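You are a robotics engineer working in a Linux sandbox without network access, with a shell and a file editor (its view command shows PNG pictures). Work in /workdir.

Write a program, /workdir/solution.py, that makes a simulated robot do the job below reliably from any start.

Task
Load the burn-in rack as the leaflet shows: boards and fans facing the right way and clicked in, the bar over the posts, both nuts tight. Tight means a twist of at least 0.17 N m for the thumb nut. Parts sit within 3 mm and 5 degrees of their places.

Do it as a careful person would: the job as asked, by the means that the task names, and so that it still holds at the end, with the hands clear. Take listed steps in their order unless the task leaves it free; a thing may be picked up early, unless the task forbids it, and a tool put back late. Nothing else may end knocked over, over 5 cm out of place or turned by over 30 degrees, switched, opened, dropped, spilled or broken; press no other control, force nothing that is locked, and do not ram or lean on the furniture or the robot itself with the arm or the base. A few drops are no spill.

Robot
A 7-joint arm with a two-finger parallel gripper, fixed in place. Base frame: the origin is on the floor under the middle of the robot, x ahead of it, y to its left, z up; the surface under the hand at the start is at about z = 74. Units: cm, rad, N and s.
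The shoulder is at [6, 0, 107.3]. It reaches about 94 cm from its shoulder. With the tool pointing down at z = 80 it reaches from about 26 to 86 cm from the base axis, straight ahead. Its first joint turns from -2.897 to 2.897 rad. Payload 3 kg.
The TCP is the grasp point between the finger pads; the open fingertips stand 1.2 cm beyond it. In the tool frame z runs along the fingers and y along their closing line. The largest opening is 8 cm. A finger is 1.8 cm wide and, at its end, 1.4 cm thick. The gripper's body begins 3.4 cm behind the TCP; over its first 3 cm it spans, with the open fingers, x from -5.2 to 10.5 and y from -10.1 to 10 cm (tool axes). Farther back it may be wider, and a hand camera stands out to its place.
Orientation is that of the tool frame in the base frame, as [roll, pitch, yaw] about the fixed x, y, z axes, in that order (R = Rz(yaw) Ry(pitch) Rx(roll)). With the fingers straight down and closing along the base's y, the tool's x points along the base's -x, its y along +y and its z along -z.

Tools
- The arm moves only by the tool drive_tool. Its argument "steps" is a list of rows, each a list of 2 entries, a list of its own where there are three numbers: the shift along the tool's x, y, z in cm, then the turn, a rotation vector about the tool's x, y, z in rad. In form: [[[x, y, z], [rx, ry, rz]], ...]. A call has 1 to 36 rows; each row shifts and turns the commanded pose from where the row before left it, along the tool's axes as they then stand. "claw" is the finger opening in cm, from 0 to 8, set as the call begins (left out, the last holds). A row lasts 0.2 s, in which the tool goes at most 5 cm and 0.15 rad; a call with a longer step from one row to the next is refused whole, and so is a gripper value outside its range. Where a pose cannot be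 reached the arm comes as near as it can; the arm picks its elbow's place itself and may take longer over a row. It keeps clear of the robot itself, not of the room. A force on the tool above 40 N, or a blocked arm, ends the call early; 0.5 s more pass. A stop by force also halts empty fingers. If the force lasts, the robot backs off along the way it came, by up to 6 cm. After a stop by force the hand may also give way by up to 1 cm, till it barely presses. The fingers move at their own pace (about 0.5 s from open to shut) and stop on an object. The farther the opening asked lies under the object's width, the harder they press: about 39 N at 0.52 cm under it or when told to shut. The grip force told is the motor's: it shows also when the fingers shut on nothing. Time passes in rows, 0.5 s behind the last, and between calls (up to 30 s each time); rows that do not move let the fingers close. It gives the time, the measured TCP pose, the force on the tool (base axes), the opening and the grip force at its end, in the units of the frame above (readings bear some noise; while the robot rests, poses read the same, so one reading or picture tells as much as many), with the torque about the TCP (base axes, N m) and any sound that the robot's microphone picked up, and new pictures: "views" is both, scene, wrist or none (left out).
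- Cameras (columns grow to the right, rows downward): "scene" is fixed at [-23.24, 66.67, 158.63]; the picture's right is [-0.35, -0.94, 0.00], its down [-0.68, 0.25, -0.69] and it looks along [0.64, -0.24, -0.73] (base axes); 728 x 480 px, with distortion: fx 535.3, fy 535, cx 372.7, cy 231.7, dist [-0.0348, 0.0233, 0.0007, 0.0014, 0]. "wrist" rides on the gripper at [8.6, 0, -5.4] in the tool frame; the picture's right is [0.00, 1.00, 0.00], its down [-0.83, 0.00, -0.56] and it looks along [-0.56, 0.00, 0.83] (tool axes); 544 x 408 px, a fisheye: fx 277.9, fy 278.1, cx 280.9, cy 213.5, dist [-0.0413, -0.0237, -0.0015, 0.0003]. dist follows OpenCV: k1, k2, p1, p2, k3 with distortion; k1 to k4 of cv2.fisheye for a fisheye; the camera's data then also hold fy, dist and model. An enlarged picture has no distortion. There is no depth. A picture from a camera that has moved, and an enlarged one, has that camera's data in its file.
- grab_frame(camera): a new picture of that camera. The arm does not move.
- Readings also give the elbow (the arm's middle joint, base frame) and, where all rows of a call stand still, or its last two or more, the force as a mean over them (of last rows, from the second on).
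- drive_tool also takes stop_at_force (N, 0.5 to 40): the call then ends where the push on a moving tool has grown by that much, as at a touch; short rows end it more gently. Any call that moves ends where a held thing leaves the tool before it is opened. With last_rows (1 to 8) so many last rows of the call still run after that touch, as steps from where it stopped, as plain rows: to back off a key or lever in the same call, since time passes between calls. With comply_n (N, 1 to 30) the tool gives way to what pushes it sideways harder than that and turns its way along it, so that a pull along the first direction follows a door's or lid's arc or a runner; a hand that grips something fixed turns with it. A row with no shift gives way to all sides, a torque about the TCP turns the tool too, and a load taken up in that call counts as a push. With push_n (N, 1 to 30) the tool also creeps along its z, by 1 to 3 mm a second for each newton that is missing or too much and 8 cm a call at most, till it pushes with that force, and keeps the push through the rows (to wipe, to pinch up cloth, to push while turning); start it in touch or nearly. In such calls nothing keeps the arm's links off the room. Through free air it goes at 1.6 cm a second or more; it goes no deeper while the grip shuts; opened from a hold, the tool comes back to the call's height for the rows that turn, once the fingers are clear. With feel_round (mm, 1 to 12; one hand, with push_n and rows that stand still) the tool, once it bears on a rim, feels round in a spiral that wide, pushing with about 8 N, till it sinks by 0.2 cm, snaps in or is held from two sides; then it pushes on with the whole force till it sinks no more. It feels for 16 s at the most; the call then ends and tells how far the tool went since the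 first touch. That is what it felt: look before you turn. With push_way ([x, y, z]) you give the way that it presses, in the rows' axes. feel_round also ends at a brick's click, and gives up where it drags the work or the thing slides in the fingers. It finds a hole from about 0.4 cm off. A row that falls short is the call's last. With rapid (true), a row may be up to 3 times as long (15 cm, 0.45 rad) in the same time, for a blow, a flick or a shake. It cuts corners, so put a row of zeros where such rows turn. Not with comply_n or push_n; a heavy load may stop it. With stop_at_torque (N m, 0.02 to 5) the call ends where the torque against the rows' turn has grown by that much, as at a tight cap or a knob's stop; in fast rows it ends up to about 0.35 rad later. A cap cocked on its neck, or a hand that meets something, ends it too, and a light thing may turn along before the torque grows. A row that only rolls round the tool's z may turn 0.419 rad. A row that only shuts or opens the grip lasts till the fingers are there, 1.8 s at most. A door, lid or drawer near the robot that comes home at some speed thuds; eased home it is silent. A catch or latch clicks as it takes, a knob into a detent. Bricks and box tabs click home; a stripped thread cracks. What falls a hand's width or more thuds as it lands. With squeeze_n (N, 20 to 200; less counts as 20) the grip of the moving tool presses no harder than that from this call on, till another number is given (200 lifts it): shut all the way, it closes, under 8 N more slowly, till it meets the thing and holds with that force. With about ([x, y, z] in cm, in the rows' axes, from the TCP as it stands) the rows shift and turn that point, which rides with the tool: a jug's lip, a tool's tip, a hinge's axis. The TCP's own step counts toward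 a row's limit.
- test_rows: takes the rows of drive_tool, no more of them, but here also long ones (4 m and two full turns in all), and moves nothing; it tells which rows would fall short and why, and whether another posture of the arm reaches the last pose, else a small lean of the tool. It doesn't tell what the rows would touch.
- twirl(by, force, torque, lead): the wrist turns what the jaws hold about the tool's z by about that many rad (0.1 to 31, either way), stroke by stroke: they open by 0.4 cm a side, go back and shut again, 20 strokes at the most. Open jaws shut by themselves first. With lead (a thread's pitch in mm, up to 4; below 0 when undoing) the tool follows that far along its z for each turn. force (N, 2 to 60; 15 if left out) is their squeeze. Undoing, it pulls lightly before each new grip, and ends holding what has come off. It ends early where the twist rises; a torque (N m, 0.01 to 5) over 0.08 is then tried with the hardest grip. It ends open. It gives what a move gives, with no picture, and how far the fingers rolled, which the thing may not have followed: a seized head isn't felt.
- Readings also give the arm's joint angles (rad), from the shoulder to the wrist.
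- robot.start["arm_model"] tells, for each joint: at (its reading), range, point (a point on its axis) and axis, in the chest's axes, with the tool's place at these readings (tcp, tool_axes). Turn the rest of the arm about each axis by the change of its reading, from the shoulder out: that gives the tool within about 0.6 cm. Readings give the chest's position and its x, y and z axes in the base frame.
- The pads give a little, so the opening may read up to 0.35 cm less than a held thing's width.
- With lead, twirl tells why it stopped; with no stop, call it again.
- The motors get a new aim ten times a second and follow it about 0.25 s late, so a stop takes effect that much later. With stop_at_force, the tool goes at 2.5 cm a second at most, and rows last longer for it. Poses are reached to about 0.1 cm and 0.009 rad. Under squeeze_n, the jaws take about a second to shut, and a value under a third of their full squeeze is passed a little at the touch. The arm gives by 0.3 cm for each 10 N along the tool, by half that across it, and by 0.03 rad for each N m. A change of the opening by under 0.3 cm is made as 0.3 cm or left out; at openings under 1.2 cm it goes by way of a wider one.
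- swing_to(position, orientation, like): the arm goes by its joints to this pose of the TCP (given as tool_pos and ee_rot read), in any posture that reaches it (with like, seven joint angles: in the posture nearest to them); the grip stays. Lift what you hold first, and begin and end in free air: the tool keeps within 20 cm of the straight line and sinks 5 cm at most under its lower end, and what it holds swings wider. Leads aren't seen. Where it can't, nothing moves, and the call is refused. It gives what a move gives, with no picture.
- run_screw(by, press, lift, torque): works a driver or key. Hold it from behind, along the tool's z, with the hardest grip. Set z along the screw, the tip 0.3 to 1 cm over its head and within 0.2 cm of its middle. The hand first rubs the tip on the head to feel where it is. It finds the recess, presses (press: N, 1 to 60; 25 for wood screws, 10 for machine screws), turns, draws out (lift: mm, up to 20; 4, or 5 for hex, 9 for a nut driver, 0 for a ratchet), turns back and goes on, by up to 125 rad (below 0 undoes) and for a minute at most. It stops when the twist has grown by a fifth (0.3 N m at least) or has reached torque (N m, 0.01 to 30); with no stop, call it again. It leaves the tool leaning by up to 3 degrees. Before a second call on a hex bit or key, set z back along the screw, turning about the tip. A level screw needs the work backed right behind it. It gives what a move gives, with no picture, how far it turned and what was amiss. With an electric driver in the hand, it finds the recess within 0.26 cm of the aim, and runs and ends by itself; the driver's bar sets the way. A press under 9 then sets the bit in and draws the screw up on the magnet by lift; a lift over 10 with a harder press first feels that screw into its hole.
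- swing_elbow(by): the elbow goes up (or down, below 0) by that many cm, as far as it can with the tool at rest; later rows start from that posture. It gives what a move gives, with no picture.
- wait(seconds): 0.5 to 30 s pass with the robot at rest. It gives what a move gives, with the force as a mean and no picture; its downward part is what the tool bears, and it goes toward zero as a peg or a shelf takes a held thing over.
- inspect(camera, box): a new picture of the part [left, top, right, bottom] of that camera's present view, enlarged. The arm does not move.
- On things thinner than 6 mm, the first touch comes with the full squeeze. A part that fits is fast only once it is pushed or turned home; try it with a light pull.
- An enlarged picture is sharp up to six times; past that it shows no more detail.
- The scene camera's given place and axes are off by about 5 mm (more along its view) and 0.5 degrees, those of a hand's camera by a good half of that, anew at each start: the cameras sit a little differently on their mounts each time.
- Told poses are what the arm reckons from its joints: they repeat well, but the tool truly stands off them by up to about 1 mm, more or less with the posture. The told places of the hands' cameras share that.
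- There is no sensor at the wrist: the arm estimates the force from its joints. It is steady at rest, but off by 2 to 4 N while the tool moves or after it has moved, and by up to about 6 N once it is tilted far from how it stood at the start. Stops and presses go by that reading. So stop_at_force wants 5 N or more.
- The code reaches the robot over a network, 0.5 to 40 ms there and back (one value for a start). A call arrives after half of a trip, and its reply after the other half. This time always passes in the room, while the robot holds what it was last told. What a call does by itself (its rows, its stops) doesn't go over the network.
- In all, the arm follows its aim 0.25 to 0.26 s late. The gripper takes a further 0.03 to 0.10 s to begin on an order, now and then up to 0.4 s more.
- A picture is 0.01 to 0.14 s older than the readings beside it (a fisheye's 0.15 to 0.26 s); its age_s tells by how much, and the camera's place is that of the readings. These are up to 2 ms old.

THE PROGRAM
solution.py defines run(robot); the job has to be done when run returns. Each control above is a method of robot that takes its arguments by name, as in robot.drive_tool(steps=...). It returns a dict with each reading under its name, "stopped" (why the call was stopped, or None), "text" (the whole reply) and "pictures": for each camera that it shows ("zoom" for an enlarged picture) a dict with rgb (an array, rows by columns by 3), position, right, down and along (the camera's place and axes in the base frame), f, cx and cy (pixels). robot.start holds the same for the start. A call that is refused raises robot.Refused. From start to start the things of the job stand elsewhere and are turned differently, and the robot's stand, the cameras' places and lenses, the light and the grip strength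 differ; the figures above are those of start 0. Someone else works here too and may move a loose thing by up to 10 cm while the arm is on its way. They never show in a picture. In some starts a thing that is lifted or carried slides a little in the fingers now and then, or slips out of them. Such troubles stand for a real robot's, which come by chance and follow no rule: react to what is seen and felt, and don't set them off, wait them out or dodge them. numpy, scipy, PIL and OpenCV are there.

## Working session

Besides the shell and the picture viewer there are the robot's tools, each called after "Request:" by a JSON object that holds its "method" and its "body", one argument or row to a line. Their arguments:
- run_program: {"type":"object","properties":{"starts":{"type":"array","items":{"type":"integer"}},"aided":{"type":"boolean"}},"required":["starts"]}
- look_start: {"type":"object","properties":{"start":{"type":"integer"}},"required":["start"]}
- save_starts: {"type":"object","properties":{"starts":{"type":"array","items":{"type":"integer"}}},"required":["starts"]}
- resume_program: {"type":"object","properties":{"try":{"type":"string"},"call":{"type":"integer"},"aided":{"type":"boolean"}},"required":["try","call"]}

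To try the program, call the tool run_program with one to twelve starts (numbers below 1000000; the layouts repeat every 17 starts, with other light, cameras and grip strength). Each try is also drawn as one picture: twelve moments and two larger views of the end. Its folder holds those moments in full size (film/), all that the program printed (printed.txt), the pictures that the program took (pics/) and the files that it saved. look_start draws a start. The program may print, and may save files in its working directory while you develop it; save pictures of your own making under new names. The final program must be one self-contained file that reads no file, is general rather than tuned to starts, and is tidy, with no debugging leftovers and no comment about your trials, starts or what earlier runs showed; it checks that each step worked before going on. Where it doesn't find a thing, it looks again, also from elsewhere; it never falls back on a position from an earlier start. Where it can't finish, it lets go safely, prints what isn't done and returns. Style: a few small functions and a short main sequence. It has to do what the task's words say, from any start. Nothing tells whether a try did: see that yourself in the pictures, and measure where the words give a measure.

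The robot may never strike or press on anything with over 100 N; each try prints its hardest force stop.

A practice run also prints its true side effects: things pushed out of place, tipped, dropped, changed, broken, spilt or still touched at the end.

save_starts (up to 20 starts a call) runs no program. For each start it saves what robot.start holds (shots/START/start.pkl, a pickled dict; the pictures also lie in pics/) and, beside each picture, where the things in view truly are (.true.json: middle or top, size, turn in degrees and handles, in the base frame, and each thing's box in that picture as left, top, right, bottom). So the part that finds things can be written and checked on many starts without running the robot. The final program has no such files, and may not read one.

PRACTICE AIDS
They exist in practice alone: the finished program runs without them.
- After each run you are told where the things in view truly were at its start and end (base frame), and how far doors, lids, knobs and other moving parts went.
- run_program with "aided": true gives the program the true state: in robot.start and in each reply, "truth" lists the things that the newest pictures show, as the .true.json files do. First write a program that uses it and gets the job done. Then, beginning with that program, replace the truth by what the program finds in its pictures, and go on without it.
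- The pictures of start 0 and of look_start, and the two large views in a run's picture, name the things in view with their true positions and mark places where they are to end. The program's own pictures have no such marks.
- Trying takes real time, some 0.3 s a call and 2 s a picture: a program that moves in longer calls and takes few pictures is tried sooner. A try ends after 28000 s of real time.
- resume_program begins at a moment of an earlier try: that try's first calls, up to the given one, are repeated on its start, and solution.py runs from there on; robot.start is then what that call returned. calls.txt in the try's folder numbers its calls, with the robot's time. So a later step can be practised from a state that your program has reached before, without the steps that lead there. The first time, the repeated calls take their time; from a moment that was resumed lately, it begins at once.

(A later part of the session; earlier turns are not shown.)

```bash
cd /workdir; cat src/d_arm.py src/e_world.py
```

```text
# ------------------------------------------------------------------ the arm and its cameras

BENCH_Z = 74.0
DOWN = rot("y", 180)
STILL = [[[0, 0, 0], [0, 0, 0]]]
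SHARPEST = 40  # Pixels to the cm, beyond which the shapes are not exact enough.


class Trouble(Exception):
    """A step did not work."""


def line(A, B, stride):
    """Poses from A straight to B, at most a stride apart."""
    step = inv(A) @ B
    count = int(max(norm(step[:3, 3]) / stride, norm(rotvec(step)) / min(0.1, 0.1 * stride))) + 1
    return [A @ pose(step[:3, 3] * k, rotvec(step) * k) for k in np.arange(1, count + 1) / count]


def along(poses, stride):
    return [T for A, B in zip(poses, poses[1:]) for T in line(A, B, stride)]


def camera_pose(picture):
    T = pose(picture["position"])
    T[:3, :3] = Rotation.from_matrix(np.c_[picture["right"], picture["down"], picture["along"]]).as_matrix()
    return T


def balanced(rgb, gain):
    return np.uint8((rgb * gain).clip(1, 255))


def white_balance(rgb):
    """The gain that gives the bench, the commonest light grey in a picture, its usual colour."""
    colours = rgb.reshape(-1, 3)[::7]
    tones = tone(colours)
    grey = (abs(tones[:, :2]) < 0.25).all(1) & (tones[:, 2] > np.percentile(tones[:, 2], 90) - 0.6)
    return COLOURS[BENCH] / np.median(colours[grey], 0)


class Arm:
    def __init__(self, robot):
        self.robot, self.model = robot, {key: np.array(value) for key, value in robot.start["arm_model"].items()}
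        self.chest = np.array(robot.start["chest position"])
        self.shoulder = self.chest + self.model["point"][0]
        self.clicks = 0
        self.note(robot.start)
        self.lens = robot.start["pictures"]["wrist"]
        self.mount, self.mount_error, self.gain = inv(self.T) @ camera_pose(self.lens), np.eye(4), None

    def note(self, reply):
        self.T = pose(reply["tool_pos"], Rotation.from_euler("xyz", reply["ee_rot"]).as_rotvec())
        self.opening, self.force, self.twist = reply["opening"], np.array(reply["force"]), reply["moment"][2]
        self.stopped, self.joints = reply["stopped"], reply["joint angles"]
        self.clicks += "snap" in str(reply.get("heard"))
        if abs(self.joints[2]) > 0.7: trace("joints", self.joints, self.T[:3, 3])  #D
        return reply

    def polar(self, T):
        """A pose as bearing, radius and height about the shoulder, the tool's lean (two numbers) and its spin."""
        offset = T[:3, 3] - self.shoulder
        local = rot("z", -heading(offset)) @ T @ DOWN
        axis = np.cross((0, 0, 1), local[:3, 2])
        lean = axis / max(norm(axis), 1e-9) * np.radians(tilt(local))
        spin = (heading((pose(turn=-lean) @ local)[:3, 0]) + 135) % 360 - 135
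        return np.array([heading(offset), norm(offset[:2]), offset[2], *lean[:2], spin])

    def from_polar(self, values):
        bearing, radius, height, lean_x, lean_y, spin = values
        return (pose(self.shoulder) @ rot("z", bearing) @ pose((radius, 0, height), (lean_x, lean_y, 0))
                @ rot("z", spin) @ DOWN)

    def arc(self, A, B, stride, least=1):
        """Poses from A round the robot to B, the way that the last joint can go."""
        a, b = self.polar(A), self.polar(B)
        travel = norm(np.r_[np.radians(b[0] - a[0]) * max(a[1], b[1]), (b - a)[1:3]])
        turn = np.radians(abs(b[0] - a[0] + b[5] - a[5])) + norm((b - a)[3:5])
        count = int(1.5 * max(travel / stride, turn / 0.1)) + least
        return [self.from_polar(a + (b - a) * k * k * (3 - 2 * k)) for k in np.arange(1, count + 1) / count]

    def kinematics(self, joints):
        """For rows of joint angles: the tool's axes and place, and each joint's axis and place."""
        model, R, p = self.model, np.eye(3), np.zeros((len(joints), 3))
        axes, points = np.zeros((2, len(joints), 7, 3))
        for i in range(7):
            axes[:, i], points[:, i] = R @ model["axis"][i], R @ model["point"][i] + p
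            turn = Rotation.from_rotvec(axes[:, i] * (joints[:, i, None] - model["at"][i])).as_matrix()
            R, p = turn @ R, np.einsum("nij,nj->ni", turn, p - points[:, i]) + points[:, i]
        return R @ model["tool_axes"].T, R @ model["tcp"] + p + self.chest, axes, points + self.chest

    def reaches(self, poses, reserve=0.15):
        """Which poses the arm reaches, elbow up and this far off its limits, and where its wrist then is."""
        poses, low, high = np.array(poses), *(self.model["range"].T + [[0.03], [-0.03]])
        low[[2, 3, 4, 5]], high[[2, 4]] = (-0.65, 0.57, -1.75, -0.5), (0.65, 1.75)
        low, high = low + reserve, high - reserve
        joints = np.array([(np.radians(v[0]), 0.3, 0, 1.7, 0, 1.1, -np.radians(v[5])) for v in map(self.polar, poses)])
        for _ in range(25):
            R, p, axes, points = self.kinematics(joints)
            error = np.c_[(poses[:, :3, 3] - p) / 30, Rotation.from_matrix(poses[:, :3, :3] @ R.swapaxes(1, 2)).as_rotvec()]
            J = np.concatenate([np.cross(axes, p[:, None] - points) / 30, axes], 2) * np.array([1, 1, 0.3, 1, 1, 1, 1])[:, None]
            step = (J @ np.linalg.solve(J.swapaxes(1, 2) @ J + 0.002 * np.eye(6), error[..., None]))[..., 0]
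            joints = (joints + step.clip(-0.4, 0.4) * (1, 1, 0.3, 1, 1, 1, 1)).clip(low, high)
        return norm(error) < 0.004, points[:, 5]

    def follow(self, poses, rest=2, **options):
        """Drives through the poses, one a row; says whether it went all the way."""
        poses = along([self.T] + poses, 4.5)
        steps = [inv(A) @ B for A, B in zip([self.T] + poses, poses)]
        rows = [[step[:3, 3].tolist(), rotvec(step).tolist()] for step in steps] + STILL * rest
        for i in range(0, len(rows), 36):
            self.note(self.robot.drive_tool(steps=rows[i:i + 36], **options))
            if "left the tool" in str(self.stopped):
                raise Trouble("a part has slipped out of the fingers")
            if self.stopped:
                return False
        return True

    def go(self, poses):
        """Drives through the poses in free air, then brings the elbow back to the top."""
        if not self.follow(poses, 3):
            raise Trouble(self.stopped)
        if 0.3 < abs(self.joints[2]) < 1.5:
            self.note(self.robot.swing_elbow(by=20))

    def unwind(self):
        """Swings into the usual posture at the present pose."""
        bearing, *_, spin = np.radians(self.polar(self.T))
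        self.note(self.robot.swing_to(position=self.T[:3, 3].tolist(), like=[bearing, -0.2, 0, 2.2, 0, 1, -spin],
                                      orientation=Rotation.from_matrix(self.T[:3, :3]).as_euler("xyz").tolist()))

    def come_to_rest(self):
        for _ in range(8):
            before = self.T
            self.follow([], 1)
            if norm((self.T - before)[:3, 3]) < 0.025:
                break

    def settle(self, T, within=0.025):
        for _ in range(5):
            error = inv(self.T) @ T
            if norm(error[:3, 3]) + 8 * norm(rotvec(error)) < 2 * within:
                break
            self.follow(line(self.T, T, 0.5))

    def grip(self, opening, **options):
        self.follow([], 4, claw=float(opening), **options)

    def push(self, force, **options):
        """Presses straight down with this force."""
        self.follow([], 8, push_n=force, push_way=(-self.T[2, :3]).tolist(), **options)

    def look(self, point, radius):
        """An enlarged picture, by the hand's camera, of what lies within the radius of the point."""
        self.come_to_rest()
        local = apply(inv(self.T @ self.mount), point)
        off_axis = np.arctan2(norm(local[:2]), local[2])
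        middle = (self.lens["cx"], self.lens["cy"]) + self.lens["f"] * off_axis * local[:2] / (norm(local[:2]) + 1e-9)
        size = np.array(self.lens["rgb"].shape[1::-1]) - 1
        half = np.clip(self.lens["f"] * np.arctan(1.41 * radius / norm(local)) / 1.43, 35, 200)
        middle = middle.clip(half, size - half)
        picture = self.robot.inspect(camera="wrist", box=[*(middle - half), *(middle + half)])["pictures"]["zoom"]
        if self.gain is None:
            self.gain = white_balance(picture["rgb"])
        hand = Thing("hand", blind_shape(round(self.opening, 1)), self.T)
        view = View(balanced(picture["rgb"], self.gain), picture["f"], (picture["cx"], picture["cy"]),
                    camera_pose(picture) @ self.mount_error, [hand])
        scale = min(1.0, SHARPEST * norm(local) / view.f)
        view = view.scaled(np.zeros(2), scale, np.int32(scale * view.size)) if scale < 0.9 else view
        keep_view(view, self)  #D
        return view

    def look_from_outside(self):
        picture = self.robot.grab_frame(camera="scene")["pictures"]["scene"]
        f, centre = picture["f"], (picture["cx"], picture["cy"])
        lens = np.array([[f, 0, centre[0]], [0, picture.get("fy", f), centre[1]], [0, 0, 1]])
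        plain = np.array([[f, 0, centre[0]], [0, f, centre[1]], [0, 0, 1]])
        rgb = cv2.undistort(picture["rgb"], lens, np.array(picture.get("dist", np.zeros(5))), None, plain)
        return View(balanced(rgb, white_balance(rgb)), f, centre, camera_pose(picture))


# ------------------------------------------------------------------ what is on the bench

UP, OVER = np.eye(4), rot("x", 180)
SPINS = [rot("z", yaw) for yaw in range(0, 360, 30)]
ON_FACE, ON_SIDE = [rot("x", 90), rot("x", -90)], [rot("y", 90), rot("y", -90)]
RESTS = {"guide": [UP, OVER] + ON_FACE, "board": [UP, rot("y", -90), rot("y", 86)], "fan": [UP] + ON_FACE + ON_SIDE,
         "bar": [UP, rot("x", 92.5), rot("x", -92.5)], "sleeve": [UP, ON_FACE[0]], "nut": [UP, rot("x", 46), ON_FACE[0], OVER]}
# What gives a thing away: patches of a material, with their size and height.
MARKS = {"rack": [(BLUE, 6, 1.4)], "holder": [(SLATE, 5, 0.8)], "full magazine": [(GREEN, 4, 6)],
         "magazine": [(SLATE, 4, 0.8)],
         "guide": [(RED, 3, 2.5)], "board": [(OLIVE, 2, 1), (GREEN, 2, 1), (GREEN, 2, 6)], "fan": [(YELLOW, 0.8, 7.2), (BLACK, 2, 2)],
         "sleeve": [(WHITE, 0.8, 6), (WHITE, 0.8, 1)], "bar": [(BLACK, 1.2, 5), (BLACK, 1.2, 1)],
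         "nut": [(BRASS, 1, 1.6)]}
FLOORS = {"rack": PLATE, "holder": 0.8, "magazine": 0.8}
ROUND = ("sleeve", "nut")
SURE = 0.42


def stood(thing, known):
    """The thing, raised or lowered onto the bench or the plate under it."""
    floor = 0.0
    for other in known if thing.kind in RESTS else []:
        local = apply(inv(other.T), thing.middle)
        if other.kind in FLOORS and ((local > other.shape.low) & (local < other.shape.high))[:2].all():
            floor = FLOORS[other.kind]
    return thing.at(shift(z=BENCH_Z + floor - thing.low[2]) @ thing.T)


def levelled(thing):
    """The pose of a thing; for a round one that leans, the like pose in which its y is level."""
    leans = thing.kind in ROUND and abs(thing.T[2, 2]) < 0.995
    return thing.T @ rot("z", heading(thing.T[2, :2])) if leans else thing.T


def attitudes(kind, rest):
    """A thing of this kind in this rest, turned every way, with its middle at the origin."""
    shape = SHAPES[kind]
    step = 360 if kind in ROUND and abs(rest[2, 2]) > 0.99 else 10 if shape.radius > 8 else 20
    return [rot("z", yaw) @ rest @ pose(-shape.middle) for yaw in range(0, 360, step)]


def patches(kind, views, point, radius, known):
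    """Places within the radius of the point where the views agree on unexplained marks of this kind; the best first."""
    evidences, found = [Evidence(view.small, known) for view in views], []
    steps = np.arange(-radius, radius, 0.4)
    offsets = np.dstack(np.meshgrid(steps, steps, [0.0]))
    for material, size, height in MARKS[kind] if views else []:
        places = offsets + (*point[:2], BENCH_Z + height)
        gain, seen = sum(evidence.at(places, material) for evidence in evidences).transpose(2, 0, 1)
        gain = gain / (seen + 1.5)
        score = cv2.GaussianBlur(gain, (0, 0), 1.7 * size) - 2 * cv2.GaussianBlur(gain, (0, 0), 6 * size)
        score[norm(offsets) > radius] = 0
        for rank in range(5):
            best = np.unravel_index(score.argmax(), score.shape)
            if score[best] > 0.01:
                found.append((rank, places[best]))
            score[norm(places - places[best]) < max(2.5 * size, 0.7 * SHAPES[kind].radius)] = 0
    return [place for _, place in sorted(found, key=lambda patch: patch[0])]


def best_views(views, point, count):
    """The views that show the point largest and clear of their borders."""
    def merit(view):
        pixel = view.project(point)
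        return min(0.25, min(*(pixel / view.size), *(1 - pixel / view.size))) * view.f / norm(point - view.T[:3, 3])

    return sorted((view for view in views if merit(view) > 0), key=merit, reverse=True)[:count]


def resting(kind, views, place, known):
    """Guesses at a thing near the place: for each of its rests, the pose that explains the colours best."""
    shape, looks = SHAPES[kind], {}
    for view in views[:2]:
        evidence = Evidence(view.crop(place, 1.9 * shape.radius, 80), known)
        for rest in RESTS.get(kind, [UP]):
            places = [evidence.best_place(stood(Thing(kind, shape, pose(place) @ attitude), known))
                      for attitude in attitudes(kind, rest)]
            best = max(places, key=lambda option: option[0])[1]
            best = stood(evidence.best_place(stood(best, known))[1], known)
            looks[best] = likeness(best, views, known)
    rests = {tuple(thing.T[2, :3].round(1)): thing for thing in sorted(looks, key=looks.get)
             if looks[thing] > max(-0.15, max(looks.values()) - 0.25)}
    return [thing for first in rests.values() for thing in look_alikes(first)]


def scatter(shape, evidences, place):
    """Poses of the shape near the place, turned any way, that draw most support from the views; the best first."""
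    (points, normals, materials), radius, rng = shape.skin, 3 + shape.radius / 2, np.random.default_rng(0)

    def merit(turns, middles):
        axes = turns.as_matrix().swapaxes(1, 2)
        surface = (points - shape.middle) @ axes + middles[:, None]
        sunk = (BENCH_Z - surface[..., 2].min(1)).clip(0)
        return np.mean([evidence.support(surface, normals @ axes, materials) for evidence in evidences], 0) - 0.1 * sunk

    spots = rng.uniform((-radius, -radius, 0), (radius, radius, 13), (200, 400, 3)) + (*place[:2], BENCH_Z)
    gain, seen = sum(evidence.at(spots, np.bincount(materials).argmax()) for evidence in evidences).reshape(-1, 2).T
    odds, turns = np.float64(gain / (seen + 1)) ** 4 + 1e-12, Rotation.random(12000, rng)
    middles = rng.choice(spots.reshape(-1, 3), len(turns), p=odds / odds.sum())
    middles += turns.apply(shape.middle - rng.choice(points, len(turns)))
    merits = merit(turns, middles)
    for count, width in zip((400, 400, 250, 250, 150, 150, 100, 100), (1, 0.7, 0.5, 0.35, 0.25, 0.15, 0.1, 0.06)):
        best = np.repeat(np.argsort(-merits)[:count], 20)
        steps = rng.normal(size=(len(best), 6)) * width * (np.arange(len(best)) % 20 > 0)[:, None]
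        turns = Rotation.from_rotvec(0.45 * steps[:, 3:]) * turns[best]
        middles = middles[best] + 0.25 * shape.radius * steps[:, :3]
        merits = merit(turns, middles)
        best = merits.reshape(-1, 20).argmax(1) + np.arange(0, len(best), 20)
        turns, middles, merits = turns[best], middles[best], merits[best]
    return [pose(middles[i], turns[i].as_rotvec()) @ pose(-shape.middle) for i in np.argsort(-merits)]


def tumbled(kind, views, place, known):
    """Guesses at a thing near the place that may lie or lean any way."""
    shape, found = SHAPES[kind], []
    for T in scatter(shape, [Evidence(view.crop(place, 3 + 1.5 * shape.radius, 200), known) for view in views], place):
        if all(shape.distance(apply(inv(other.T) @ T, shape.skin[0])).max() > 0.15 * shape.radius for other in found):
            found.append(Thing(kind, shape, T))
    for thing in found[:10]:
        fit(thing, views, known, [0.5, 0.5, 0.5, 6, 6, 6])
    return found[:10]


def upheld(thing, known):
    """Whether the thing can stay as it is: its middle is amid the places where it bears, and it is sunk into nothing."""
    points = apply(thing.T, thing.shape.points)
    gaps = [(other.kind, other.shape.distance(apply(inv(other.T), points))) for other in known if thing.gap(other) < 0.5]
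    gaps.append(("bench", points[:, 2] - BENCH_Z))
    bearing = points[np.min([gap for kind, gap in gaps if kind != "leaflet"], 0) < 0.5] - thing.middle
    spread = (bearing @ np.array([T[:3, 0] for T in SPINS]).T).max(0, initial=-99)
    return min(gap.min() for _, gap in gaps) > -0.5 and spread.min() > -0.15 * thing.shape.radius


def settled(thing, known):
    """The thing, tipped into the nearest of its rests."""
    ups = [thing.T[:3, :3] @ rest[2, :3] for rest in RESTS[thing.kind]]
    up, about = max(ups, key=lambda direction: direction[2]), pose(thing.middle)
    return stood(thing.at(about @ pose(turn=np.cross(up, (0, 0, 1))) @ inv(about) @ thing.T), known)


def rate(thing, views, known, level=False):
    """Fits the thing to the views; near 1 where both its edges and its colours show, near 0 where it isn't."""
    size = thing.shape.radius
    lean = 0.1 if level else 1 + 8 / size
    share = fit(thing, views, known, [0.2 + 0.06 * size] * 2 + [0.2, lean, lean, 4 + 8 / size])
    doubt = 0.3 * (thing.kind in RESTS and not upheld(thing, known))
    return 0.65 * share + 0.35 * likeness(thing, views, known) - doubt


def search(kind, views, places, known, enough=0.62, hunches=()):
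    """The thing of this kind that shows best, of the hunches or near one of the places; or None."""
    ratings = {None: SURE, **{thing: rate(thing, best_views(views, thing.middle, 3), known) for thing in hunches}}
    for guess, handicap, count in ((resting, 0, 10), (tumbled, 0.08, 2 * (kind in RESTS))):
        for place in places[:count]:
            sight = best_views(views, place, 3)
            if sight and max(ratings.values()) < enough - handicap:
                ratings.update({thing: rate(thing, sight, known) - handicap for thing in guess(kind, sight, place, known)})
    trace("search", kind, [f"{ratings[t]:.2f}@{t.middle[0]:.0f},{t.middle[1]:.0f}/{tilt(t.T):.0f}" for t in sorted(ratings, key=ratings.get, reverse=True)[:6] if t])  #D
    return max(ratings, key=ratings.get)


def look_alikes(thing):
    """The thing, and the poses that its outline hardly tells from it."""
    axes = {"rack": "z", "guide": "xyz", "fan": "z", "full magazine": "z"}.get(thing.kind, "")
    turns, about = [rot(axis, 180) for axis in axes], pose(thing.shape.middle)
    if thing.kind == "fan" and abs(thing.T[2, 1]) > 0.9:
        turns, about = turns + [rot("y", angle) for angle in (90, 180, 270)], shift(z=3.74)
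    return [thing] + [thing.at(thing.T @ about @ turn @ inv(about)) for turn in turns]


def search_leaflet(views, rack):
    """The leaflet behind the rack, by its pattern of dark pictures on white, with its rating."""
    shape, eye = SHAPES["leaflet"], np.array([0, -90.0, 50])
    rays = np.mgrid[-22:22:1.8, 0:1, -8:27:1.4].reshape(3, -1).T - eye
    depth, face = shape.cast(eye, rays)
    hit = np.isfinite(depth)
    points, pattern = eye + rays[hit] * depth[hit, None], 1.0 * (shape.materials[face[hit]] == WHITE)
    pattern = (pattern - pattern.mean()) / pattern.std()
    places = np.mgrid[-24:24:1.5, 18:42:1.5, 0:1].reshape(3, -1).T
    turns = [rot("z", yaw) for yaw in range(-44, 45, 4)]
    match = np.zeros((len(turns), len(places)))
    for view in views:
        shade = cv2.GaussianBlur(tone(view.rgb)[..., 2], (0, 0), 0.8 * view.f / norm(rack.middle - view.T[:3, 3]))
        for row, turn in zip(match, turns):
            pixels = np.float32(view.project(apply(rack.T, apply(turn, points) + places[:, None])))
            seen = cv2.remap(shade, pixels[..., 0], pixels[..., 1], cv2.INTER_LINEAR, borderValue=5.0)
            row += seen @ pattern / (seen.std(1) + 0.05)
    i, j = np.unravel_index(match.argmax(), match.shape)
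    leaflet = Thing("leaflet", shape, rack.T @ pose(places[j]) @ turns[i])
    return fit(leaflet, views, [rack], [1, 1, 0.3, 0.5, 0.5, 3]), leaflet


def in_sight(eye, thing, others):
    """The share of the thing that the others do not hide from the eye."""
    rays = apply(thing.T, thing.shape.points[::len(thing.shape.points) // 40]) - eye
    depths = [other.shape.cast(apply(inv(other.T), eye), rays @ other.T[:3, :3])[0] for other in others]
    return (np.min(depths + [np.full(len(rays), 1)], 0) > 0.98).mean()
```

```bash
cd /workdir; cat src/f_cell.py src/g_grasp.py
```

```text
# ------------------------------------------------------------------ moving and looking among the things

STOCK = {"magazine": 1, "holder": 1, "guide": 2, "board": 6, "fan": 2, "bar": 1, "nut": 2, "sleeve": 2}
STATIONS = [[(-26, 0), (2, -5), (30, 0)], [(38, -8), (30, 16), (0, 12), (-30, 12), (-14, -12), (14, -12)]]


def raised(T, height):
    return shift(z=height) @ T


class Relief:
    """The heights of the bench and the things on it, on a grid."""
    STEP, COUNT = 0.3, 600

    def __init__(self, things, middle):
        self.corner = middle[:2] - self.STEP * self.COUNT / 2
        grid = np.mgrid[:self.COUNT, :self.COUNT, :1].reshape(3, -1).T * self.STEP + (*self.corner, BENCH_Z)
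        self.heights = np.float32(grid[:, 2])
        for thing in things:
            near = ((grid > thing.low) & (grid < thing.high))[:, :2].all(1)
            eye, points = raised(thing.T, 1000)[:3, 3], apply(thing.T, thing.shape.points)
            rays = grid[near] - eye
            depth, _ = thing.shape.cast(apply(inv(thing.T), eye), rays @ thing.T[:3, :3])
            self.heights[near] = np.maximum(self.heights[near], eye[2] + depth * rays[:, 2])
            np.maximum.at(self.heights, self.index(points), points[:, 2])

    def index(self, points):
        cells = np.int32((points[..., :2] - self.corner) / self.STEP + 0.5).clip(0, self.COUNT - 1)
        return cells[..., 0] * self.COUNT + cells[..., 1]

    def widened(self, margin):
        disc = cv2.getStructuringElement(cv2.MORPH_ELLIPSE, (2 * round(margin / self.STEP) + 1,) * 2)
        return cv2.dilate(self.heights.reshape(self.COUNT, -1), disc).ravel()


def underside(bodies):
    """The lowest point of the bodies' edges over each square cm."""
    points = np.vstack([apply(body.T, body.shape.points) for body in bodies])
    points = points[np.argsort(points[:, 2])]
    return points[np.unique(np.floor(points[:, :2]) @ (1, 1000), return_index=True)[1]]


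class Cell:
    """The arm, the things known to be on the bench, and the part in the hand (in the tool frame)."""

    def __init__(self, robot):
        self.arm, self.things, self.load, self.grasp = Arm(robot), [], None, None
        self.rack, self.leaflet, self.footprint, self.fixed, self.sightings = None, None, None, [], []
        self.seats, self.hunches, self.ghosts, self.tries, self.headroom = {}, [], [], Counter(), 27.0

    def besides(self, *things):
        return [thing for thing in self.things if thing not in things]

    def clearance(self, T, opening, obstacles, wrist=None, load=None):
        bodies = [Thing("hand", hand_shape(round(opening, 1)), T)]
        bodies += [Thing("wrist", WRIST, pose(wrist))] if wrist is not None else []
        bodies += [load.at(T @ load.T)] if load else []
        above = min(body.low[2] for body in bodies) - BENCH_Z - self.headroom
        return min([above] + [body.gap(thing) for body in bodies for thing in obstacles])

    def passable(self, poses, margin):
        within, wrists = self.arm.reaches(poses, 0.03)
        return within[within.argmax():].all() and all(
            self.clearance(T, self.arm.opening, self.things, wrist, self.load) > margin for T, wrist in zip(poses, wrists))

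    def leeway(self, goal):
        """The clearance that can be kept where the hand sets out and arrives."""
        ends = [self.clearance(T, self.arm.opening, self.things, load=self.load) for T in (self.arm.T, goal)]
        return min(0.6, *ends) - 0.15

    def route(self, goal):
        """The lowest clear way to the goal: up, round the robot, and down."""
        arm, start, tight = self.arm, self.arm.T, self.leeway(goal)
        watchdog()  #D
        for rise in (0, 2, 4, 6, 8, 10, 13, 16, 20, 25, 30):
            level = min(start[2, 3], goal[2, 3]) + rise
            A, B = (raised(T, max(0, level - T[2, 3])) for T in (start, goal))
            up, down = line(start, A, 1.6), line(B, goal, 1.6)
            if self.passable([A] + arm.arc(A, B, 2.2), 1.2) and self.passable(up + down, tight):
                return up + [A] + arm.arc(A, B, 4) + [B] + down
        return None

    def travel(self, goal):
        way = self.route(goal)
        if way is None:
            raise Trouble("there is no clear way for the hand")
        self.arm.go(way)

    def overhang(self, points):
        """How far each point lies outside the part of the bench that the large things span; below 0 inside."""
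        return (points[..., :2] @ self.footprint[:, :2].T + self.footprint[:, 2]).max(-1)

    def low_way(self, goal):
        """A way for the part in the hand on which it would not fall far, nor off the bench."""
        arm, relief, rng = self.arm, Relief(self.things, self.rack.middle), np.random.default_rng(0)
        poses = np.array([arm.T] + arm.arc(arm.T, goal, 2.5, 30))
        hand, (*maps, crowd) = hand_shape(round(arm.opening, 1)), map(relief.widened, (0.6, 1.8, 3.6))
        bodies = [[self.load.at(T @ self.load.T), Thing("hand", hand, T)] for T in poses]
        bottoms, lows = [underside(pair) for pair in bodies], np.array([load.low[2] for load, _ in bodies])
        waves = np.sin(np.linspace(0, np.pi, len(poses))[:, None] * np.arange(1, 6)) / np.arange(1, 6) ** 1.3
        radii = np.r_[norm((poses[:, :3, 3] - arm.shoulder)[:, :2]), 40, 70]
        bends = np.zeros((1, 5, 3))
        for width in (12, 6, 3, 1.5, 0.7):
            bends = np.vstack([bends, rng.choice(bends, 400) + rng.normal(size=(400, 5, 3)) * (width, width, 0)])
            shifts = waves @ bends
            for k, points in enumerate(bottoms):
                index = relief.index(points + shifts[:, k, None])
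                far = norm((poses[k] - poses[[0, -1]])[:, :2, 3] + shifts[:, k, None, :2]).min(1) > 4
                tight, wide = ((heights[index] - points[:, 2]).max(1) for heights in maps)
                shifts[:, k, 2] = np.maximum(np.where(far, wide, tight) + 1.3, BENCH_Z + 2 - lows[k])
            tops = cv2.erode(cv2.dilate(poses[:, 2, 3] + shifts[..., 2], np.ones((1, 7))), np.ones((1, 5)))
            shifts[..., 2] = tops - poses[:, 2, 3]
            shifts = np.pad(shifts, ((0, 0), (1, 1), (0, 0)))
            ways = np.pad(poses[:, :3, 3], ((1, 1), (0, 0)), "edge") + shifts
            radius = norm((ways - arm.shoulder)[..., :2])
            harm = (2 + np.pad(lows, 1, "edge") + shifts[..., 2] - BENCH_Z + (self.overhang(ways) + 7).clip(0)
                    + 3 * abs(radius - radius.clip(radii.min(), radii.max()))
                    + (crowd[relief.index(ways)] - BENCH_Z) * 3 / self.load.shape.radius)
            order = np.argsort((norm(np.diff(ways, axis=1)) * (harm[:, 1:] + harm[:, :-1])).sum(1))
            bends = bends[order[:12]]
        return along([arm.T] + [pose(step) @ T for step, T in zip(shifts[order[0], 1:], poses)] + [goal], 1.8)

    def carry(self, place):
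        """Brings the part in the hand to this pose."""
        goal = place @ inv(self.load.T)
        way = self.low_way(goal)
        if self.passable(way, self.leeway(goal)):
            self.arm.go(way)
        else:
            trace("no low way")  #D
            self.travel(goal)

    def mind_posture(self):
        """If the upper arm has wound itself round, unwinds it high above the bench."""
        if abs(self.arm.joints[2]) > 1.2:
            self.travel(self.arm.from_polar((self.arm.polar(self.rack.T)[0], 42, 6, 0, 0, 40)))
            self.arm.unwind()
            trace("unwound", self.arm.joints)  #D

    def vantages(self, point, distance):
        """Reachable poses from which the camera sees the point at this distance."""
        poses = []
        for yaw, pitch in product(range(0, 360, 30), (0, 15, 30)):
            T = rot("z", yaw) @ DOWN @ rot("y", pitch)
            camera = T @ self.arm.mount @ rot("x", 6)
            poses.append(pose(point - camera[:3, 3] - distance * camera[:3, 2]) @ T)
        return [T for T, within in zip(poses, self.arm.reaches(poses)[0]) if within]

    def tour(self, thing, distance, count):
        """Brings the camera to count places, well apart, with a good sight of the thing; stops at each."""
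        arm, point, used = self.arm, thing.middle, []
        options = []
        for T in self.vantages(point, distance) + self.vantages(point, distance + 9):
            eye = (T @ arm.mount)[:3, 3]
            if self.clearance(T, arm.opening, self.things, load=self.load) > 1.3:
                side = (eye - point) / norm(eye - point)
                merit = 2 * in_sight(eye, thing, self.besides(thing)) - norm(eye - point) / 15 + 3 * min(norm(side[:2]), 0.3)
                options.append((T, side, merit))
        for _ in range(min(len(options), count + 8)):
            if len(used) == count:
                break
            spin = arm.polar(arm.T)[5]
            options.sort(key=lambda o: o[2] - abs(arm.polar(o[0])[5] - spin) / 500
                         + 2 * min([0.55] + [norm(o[1] - side) for side in used]))
            T, side, _ = options.pop()
            way = self.route(T)
            if way:
                arm.go(way)
                used.append(side)
                yield

    def watch(self, thing, distance, radius, count=2):
        self.mind_posture()
        return [self.arm.look(thing.middle, radius) for _ in self.tour(thing, distance, count)]

    def calibrate(self, views):
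        """Finds where the rack stands and how the camera sits on the hand from all views of the rack so far."""
        arm, rack = self.arm, self.rack
        marks = np.vstack([box(-14.6, 14.6, -4.6, 8.4, PLATE, PLATE)[:4], [(*post, POST_TOP) for post in POSTS]])
        for view in views:
            seen = rack.at(rack.T)
            share = fit(seen, [view], self.besides(rack), [1.2, 1.2, 0.3, 0.5, 0.5, 1.5])
            trace("calibrate", share, inv(rack.T) @ seen.T)  #D
            if share > 0.5:
                self.sightings.append((view.T @ inv(arm.mount_error), apply(inv(view.T) @ seen.T, marks)))
        if len(self.sightings) < 2:
            raise Trouble("the hand's camera does not see the rack")
        level = shift(*rack.T[:2, 3], BENCH_Z) @ rot("z", heading(rack.T[:3, 0]))

        def errors(x):
            found = [x / (0.35, 0.35, 0.35, 0.006, 0.006, 0.006, 5, 5, 0.03, 0.0005, 0.0005, 1)]
            for camera, seen in self.sightings:
                local = apply(inv(camera @ pose(x[:3], x[3:6])) @ level @ pose(x[6:9], x[9:]), marks)
                found.append((local * seen[:, 2:] / local[:, 2:] - seen)[:, :2].ravel() / 0.06)
            return np.concatenate(found)

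        x = least_squares(errors, np.zeros(12), loss="soft_l1", f_scale=2).x
        arm.mount_error, rack.T = pose(x[:3], x[3:6]), level @ pose(x[6:9], x[9:])
        trace("calibrated", arm.mount_error, rack.T, 0.06 * errors(x)[12:].std())  #D

    def find_rack(self):
        """Finds the rack, roughly, by the fixed camera or else by the hand's."""
        arm = self.arm
        for bearing in (None, -30, 70, 20):
            if bearing is not None:
                self.travel(arm.from_polar((bearing, 45, 8, 0, 0, 0)))
            view = arm.look_from_outside() if bearing is None else arm.look(apply(arm.T, (-15, 0, 40)), 80)
            rack = search("rack", [view], patches("rack", [view], (35, 15), 55, []), [])
            if rack:
                return rack
        raise Trouble("the rack was not found")

    def find_fixtures(self):
        """Finds the rack and the leaflet, keeping high above them."""
        arm, self.rack = self.arm, self.find_rack()
        self.things, wide, near = [self.rack], [], []
        for _ in self.tour(self.rack, 42, 4):
            wide.append(arm.look(self.rack.middle, 80))
            near.append(arm.look(self.rack.middle, 19))
        self.calibrate(near)
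        share, self.leaflet = search_leaflet(wide, self.rack)
        trace("leaflet", share, inv(self.rack.T) @ self.leaflet.T)  #D
        if share < 0.35:
            raise Trouble("the leaflet was not found")
        self.things.append(self.leaflet)
        self.fixed = list(self.things)

    def missing(self):
        return [kind for kind, count in STOCK.items() for _ in range(count - sum(t.kind == kind for t in self.things))]

    def find(self, kind, views):
        """Searches the views for a thing in reach, but not under the leaflet or where it was twice seen in error."""
        leaflet = inv(self.leaflet.T)
        places = [place for place in patches(kind, views, self.rack.middle, 52, self.things)
                  if norm((place - self.arm.shoulder)[:2]) < 92 and not (abs(apply(leaflet, place)[:2] - (0, 12)) < 20).all()
                  and sum(norm((place - ghost.middle)[:2]) < ghost.shape.radius for ghost in self.ghosts) < 2]
        hunches = [thing.at(thing.T) for thing in self.hunches if thing.kind == kind]
        thing = search(kind, views, [hunch.middle for hunch in hunches[:1]] + places, self.things, hunches=hunches)
        if kind == "holder" and thing and thing.T[:3, 1] @ self.rack.T[:3, 1] < 0:
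            thing.T = thing.T @ rot("z", 180)
        return thing

    def take_stock(self, views, doubted):
        """Forgets the doubted things that the views show to be gone, and searches them for all that is missing."""
        for thing in doubted:
            seen, sight = thing.at(thing.T), best_views(views, thing.middle, 3)
            if thing in self.things and len(sight) > 1:
                rating = rate(seen, sight, self.besides(thing))
                if rating < 0.33:
                    trace("gone", thing, rating)  #D
                    self.things.remove(thing)
                elif rating > 0.55 and norm(seen.middle - thing.middle) > 0.3:
                    trace("shifted", thing, seen, rating)  #D
                    thing.T = seen.T
        if self.missing().count("board") == 6:
            full = self.find("full magazine", views)
            if full:
                self.things.append(Thing("magazine", SHAPES["magazine"], full.T))
                self.things += [Thing("board", SHAPES["board"], full.T @ slot) for slot in MAGAZINE_SLOTS[::-1]]
        for kind in self.missing():
            self.things += filter(None, [self.find(kind, views)])

    def survey(self, near=None):
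        """Finds the loose things from above, first near a place; while some are missing, looks from elsewhere."""
        self.headroom, views, doubted = 13.0, [], self.besides(*self.fixed)
        rounds = [[(apply(self.rack.T, (x, y, 1)), 40, 27, 2) for x, y in stations] for stations in STATIONS]
        for stations in ([[((*near[:2], BENCH_Z + 2), 30, 17, 3)]] if near is not None else []) + rounds:
            for point, distance, radius, count in stations:
                views += self.watch(Thing("place", WRIST, pose(point)), distance, radius, count)
            self.take_stock(views, doubted)
            if not self.missing() or not views:
                break
        self.headroom = 0.0
        if not views:
            raise Trouble("the hand cannot get a sight of the bench")
        if self.footprint is None:
            large = [thing.corners[:, :2] for thing in self.things if thing.shape.radius > 8]
            self.footprint = ConvexHull(np.vstack(large)).equations
        trace("surveyed", [t for t in self.things[2:] if t not in doubted and t not in self.fixed], "missing", self.missing())  #D


# ------------------------------------------------------------------ choosing grasps

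# T is the hand's pose in the part's frame. A skew is a turn of the open hand about the vertical,
# which a lying part follows as the fingers close.
Grasp = namedtuple("Grasp", "name T back width cost pitch skew", defaults=[0])
Hold = namedtuple("Hold", "cost grasp")
# In a part's frame: the grasp point, the closing line, the way the fingers point and the width;
# then a price for last resorts, and the way out where that is not straight back.
Grip = namedtuple("Grip", "point closing way width price out", defaults=[0, None])
X, Y, Z = np.eye(3)
BOTH = (-1, 1)
GRIPS = {
    "guide": [Grip((x, 0, 3.2), Y, -Z, 1.18) for x in (0, -3, 3, -6, 6, -8.6, 8.6)]
    + [Grip((8.3 * a, 1.12 * b, 2.1), Z, -a * X - b * Y, 4.2) for a in BOTH for b in BOTH]
    + [Grip((x, 0.95 * b, 2.1), Z, -b * Y, 4.2) for x in (0, -4.5, 4.5) for b in BOTH]
    + [Grip((8.6 * a, 0, 1), Y, Z, 1.18, 25) for a in BOTH],
    "board": [Grip((x, -0.95, 8.1), Y, -Z, 3.9) for x in (0, -0.5, 0.6)]
    + [Grip((1.65, -0.95, 8.1), Y, -X - Z, 3.6), Grip((-0.5, -0.95, 8.1), Y, X - Z, 3.9),
       Grip((0.6, -2.1, 8), X, Y, 1.36, 25), Grip((0.6, 0.2, 8), X, -Y, 1.36, 25),
       Grip((1.55, -0.95, 8.05), Z, -X, 1.7, 25), Grip((0.6, 0, 4), Y, -X, 5.8, 25),
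       Grip((-0.7, 0, 5.1), Y, X, 5.8, 25), Grip((-0.8, 0, 2), Y, X, 5.8, 25), Grip((-0.8, 2.15, 3), Z, X, 6, 25)],
    "fan": [Grip((0, 0, 6.1), X, -Z, 5.98)] + [Grip((2 * a, 0, 5.7), Y, -a * X - Z, 2.48) for a in BOTH]
    + [Grip((0, 0.6 * a, 3.75 + 1.8 * b), X, -a * Y - b * Z, 5.98) for a in BOTH for b in BOTH]
    + [Grip((0, 0.8 * a, 3.37), Z, -a * Y, 6.75, 25) for a in BOTH],
    "sleeve": [Grip((0, 0, 6.3), Y, -Z, 1.4), Grip((1, 0, 6), Y, -X - Z, 1.4), Grip((0.85, 0, 4.7), Y, -X, 1.4),
               Grip((0.85, 0, 3.45), Z, -X, 6.9, 25)],
    "bar": [Grip((0, 0, 4.8), Y, -Z, 1.2), Grip((0, 0.4, 2.5), X, -Z, 6.8, 25, (0, 3.4, 1.6)),
            Grip((0, 0.95, 2.45), X, -Y - Z, 6.8, 25), Grip((0, 0.85, 2.8), Z, -Y, 5.6, 25)],
    "nut": [Grip((0, 0, 1.8), Y, -Z, 2.42), Grip((0.5, 0, 1.75), Y, -X - Z, 2.42), Grip((0.5, 0, -0.22), Y, Z - X, 2.42),
            Grip((0, 0, 0), Y, Z, 2.42), Grip((0.8, 0, 0.75), Z, -X, 1.5, 25)],
}
SYMMETRIES = {"bar": SPINS[::6], "nut": SPINS, "sleeve": SPINS + [shift(z=6.9) @ rot("y", 180) @ T for T in SPINS]}
# How a part that lies can be left on the bench; where the hand cannot turn it far enough, it tips the rest of the way.
STOPS = {**RESTS, "guide": RESTS["guide"] + ON_SIDE, "board": RESTS["board"][1:],
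         "bar": RESTS["bar"] + [rot("x", 16), rot("x", -16)], "nut": [UP, rot("x", 46), rot("x", 103)]}
PAD = np.mgrid[-0.5:0.6:0.25, 0:1, -0.4:0.9:0.2].reshape(3, -1).T


def fits(part, T, back, width):
    """Whether the open hand gets to this pose without touching the part, and both pads then bear on it."""
    pads = [apply(T, PAD + (0, side * (width / 2 - 0.2), 0)) for side in BOTH]
    return (all(part.shape.distance(pad).min() < 0 for pad in pads) and
            all(Thing("hand", hand_shape(gape(width)), T @ pose(k * back)).gap(part) > 0.15 for k in (0, 0.2, 0.4, 0.6)))


@lru_cache(None)
def grasps(kind):
    """All grasps of a part; those that a symmetric part does not tell apart share a name."""
    found = []
    for (i, grip), side in product(enumerate(GRIPS[kind]), BOTH):
        G, way, cost = pose(grip.point), grip.way / norm(grip.way), 2 * norm(grip.point[:2]) + grip.price
        G[:3, :3] = np.c_[np.cross(side * grip.closing, way), side * grip.closing, way]
        for pitch in (0, -7, 7, -15, 15, -25, 25, -35, 35, -45, 45):
            T = G @ rot("y", pitch)
            back = T[:3, :3].T @ (grip.out or -5 * T[:3, 2])
            if fits(Thing(kind, SHAPES[kind], UP), T, back, grip.width):
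                found += [Grasp((i, side, pitch), S @ T, pose(back), grip.width, cost, abs(pitch) if way[2] == -1 else 90)
                          for S in SYMMETRIES.get(kind, [UP])]
    return found


def gape(width, skew=0):
    return round(min(8.0, (width + 2.4 * np.sin(np.radians(abs(skew)))) / np.cos(np.radians(skew)) + 0.9), 1)


def skewed(part, grasp, share=1.0):
    """The part as it lies once it has followed (this share of) the grasp's skew."""
    about = pose((part.T @ grasp.T)[:3, 3])
    return part.at(about @ rot("z", share * grasp.skew) @ inv(about) @ part.T)


def can_follow(part, grasp, others):
    """Whether the skewed hand gets round the part, and the part has room to turn."""
    hand = Thing("hand", hand_shape(gape(grasp.width, grasp.skew)), skewed(part, grasp).T @ grasp.T)
    return hand.gap(part) > 0.15 and all(skewed(part, grasp, share).gap(other) > min(0, part.gap(other)) - 0.15
                                         for other in others for share in (0.5, 1))


def holds(cell, part, others, rise=3.0, most_pitch=90, skews=(0,)):
    """The best grasp of each name by which the hand can take or leave the part where it is."""
    options = [grasp._replace(skew=skew) for skew in skews for grasp in grasps(part.kind) if grasp.pitch <= most_pitch
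               and part.T[2, :3] @ grasp.T[:3, 2] < -0.55 and abs(part.T[2, :3] @ grasp.T[:3, 1]) < 0.45]
    ends = [skewed(part, grasp).T @ grasp.T for grasp in options]
    ways = [way for T, grasp in zip(ends, options) for way in (T, T @ grasp.back, raised(T, rise))]
    within, wrists = cell.arm.reaches(ways) if ways else np.zeros((2, 0))
    found = {}
    for i in np.flatnonzero(within.reshape(-1, 3).all(1)):
        grasp, T = options[i], ends[i]
        cost = grasp.cost + tilt(T @ DOWN) + 150 * T[2, 1] ** 2 + abs(cell.arm.polar(T)[5] - 45) / 60
        cost += 250 * bool(grasp.skew) + abs(grasp.skew) + 15 * (cell.tries[grasp.name] // 2)
        if grasp.name in found and found[grasp.name].cost < cost:
            continue
        room = min(cell.clearance(ways[k], gape(grasp.width, grasp.skew), others, wrists[k]) for k in (3 * i, 3 * i + 1))
        if room > 0.12 and (not grasp.skew or can_follow(part, grasp, others)):
            hidden = 1 - in_sight((ways[3 * i + 2] @ cell.arm.mount)[:3, 3], part, others)
            room = min(room, cell.clearance(T, grasp.width, others))
            hold = Hold(cost + 25 * max(0, 1 - room) + 12 * hidden, grasp)
            found[grasp.name] = min(hold, found.get(grasp.name, hold), key=lambda option: option.cost)
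    return found


def free_spots(cell, part, count, apart):
    """Places amid the known things with most room for the part, in easy reach; the best first."""
    spots = np.mgrid[-20:100:2, -80:100:2, 0:1].reshape(3, -1).T + (0, 0, BENCH_Z + 0.5)
    spots = spots[cell.overhang(spots) < -1]
    room = np.min([other.shape.distance(apply(inv(other.T), spots + (0, 0, z)))
                   for other in cell.besides(part) for z in (0, 2)], 0)
    merit = np.minimum(room, 9) - np.maximum(abs(norm((spots - cell.arm.shoulder)[:, :2]) - 55) - 8, 0) / 2
    merit -= norm(spots - part.middle) / 20 + (cell.overhang(spots) + 5).clip(0) / 2
    for _ in range(count):
        spot = spots[merit.argmax()]
        merit[norm(spots - spot) < apart] = -99
        yield spot


def stopovers(cell, part):
    """Poses in which the part can be left and taken anew: on the bench, or for a board in a free slot."""
    others = cell.besides(part)
    rests = [rest for rest in STOPS[part.kind] if rest is UP or tilt(part.T) > 40]
    places = [stood(part.at(pose(spot) @ rot("z", yaw) @ rest @ pose(-part.shape.middle)), [])
              for spot in free_spots(cell, part, 3, 8) for rest in rests
              for yaw in range(0, 1 if part.kind in ROUND and rest is UP else 360, 45)]
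    slots = [part.at(cell.rack.T @ shift(x, 0, SLOT_FLOOR + 0.3) @ spin)
             for x in SLOTS for spin in SPINS[::6] if part.kind == "board"]
    return ([there for there in places if all(there.gap(other) > 1.5 for other in others)]
            + [there for there in slots if all(there.gap(other) > 0.2 or other.kind in ("rack", "guide") for other in others)])


def plan(cell, part, seat, rise, most_pitch):
    """The next move toward the seat: a grasp (None: none fits), the pose after it (None: any), and if that is the seat."""
    others = cell.besides(part)
    here = holds(cell, part, others, skews=(0, -20, 20, -40, 40) if 60 < tilt(part.T) < 120 else (0,))
    if not here:
        return None, None, False
    last = holds(cell, part.at(seat), others, rise, most_pitch)
    moves = {name: (2 * hold.cost, hold.grasp, seat) for name, hold in last.items()}

    def cost(name):
        return moves[name][0] if name in moves else 1e6

    if all(hold.grasp.skew or name not in moves for name, hold in here.items()):
        stops = [(there.T, holds(cell, there, others, 6)) for there in stopovers(cell, part)]
        for T, stop in stops * 4:
            onward = 100 + min([hold.cost + cost(name) for name, hold in stop.items()], default=1e6)
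            moves.update({name: (hold.cost + onward, hold.grasp, T) for name, hold in stop.items()
                          if hold.cost + onward < cost(name)})
    mine = min(here.values(), key=lambda hold: hold.cost + cost(hold.grasp.name)).grasp
    if mine.name not in moves:
        return mine, None, False
    _, grasp, T = moves[mine.name]
    return mine, T @ grasp.T @ inv(mine.T), T is seat


def touches(cell, part):
    """Poses of the shut hand with its tips just over the part; first those that are low and near its middle."""
    points, normals, _ = part.shape.skin
    points, found = apply(part.T, points[normals @ part.T[2, :3] > 0.8]), []
    for point in points[np.argsort(norm(points - part.middle) + 2 * points[:, 2])]:
        if len(found) < 8 and all(norm(point - other) > 0.3 * part.shape.radius for other in found):
            found.append(point)
    poses = [raised(pose(point), 1.7 + abs(pitch) / 100) @ spin @ DOWN @ rot("y", pitch)
             for pitch in (0, 20, -20, 35) for point in found for spin in SPINS]
    return [T for T in poses if all(cell.clearance(raised(T, height), 0, cell.things) > 0.1 for height in (0, 2))]


def plan_drag(cell, part):
    """A pose of the hand that presses on the part, and the shift that draws it to a place with more room."""
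    others, poses = cell.besides(part), touches(cell, part)
    least = [min(0.5, part.gap(other)) - 0.2 for other in others]
    for spot in free_spots(cell, part, 400, 2.5):
        way = (spot - part.middle) * (1, 1, 0)
        moves = [pose(k * way) for k in np.linspace(0, 1, int(norm(way)) + 2)]
        if poses and 2 < norm(way) < 26 and all(part.at(move @ part.T).gap(other) > gap
                                                for move in moves for other, gap in zip(others, least)):
            within, wrists = cell.arm.reaches([move @ T for T in poses for move in (UP, moves[-1])])
            for T, wrist, reached in zip(poses, wrists[::2], within.reshape(-1, 2).all(1)):
                if reached and all(cell.clearance(move @ T, 0, others, apply(move, wrist)) > 0.4 for move in moves[::-2]):
                    return T, moves[-1]
    raise Trouble(f"the hand finds no way to take a {part.kind}")
```

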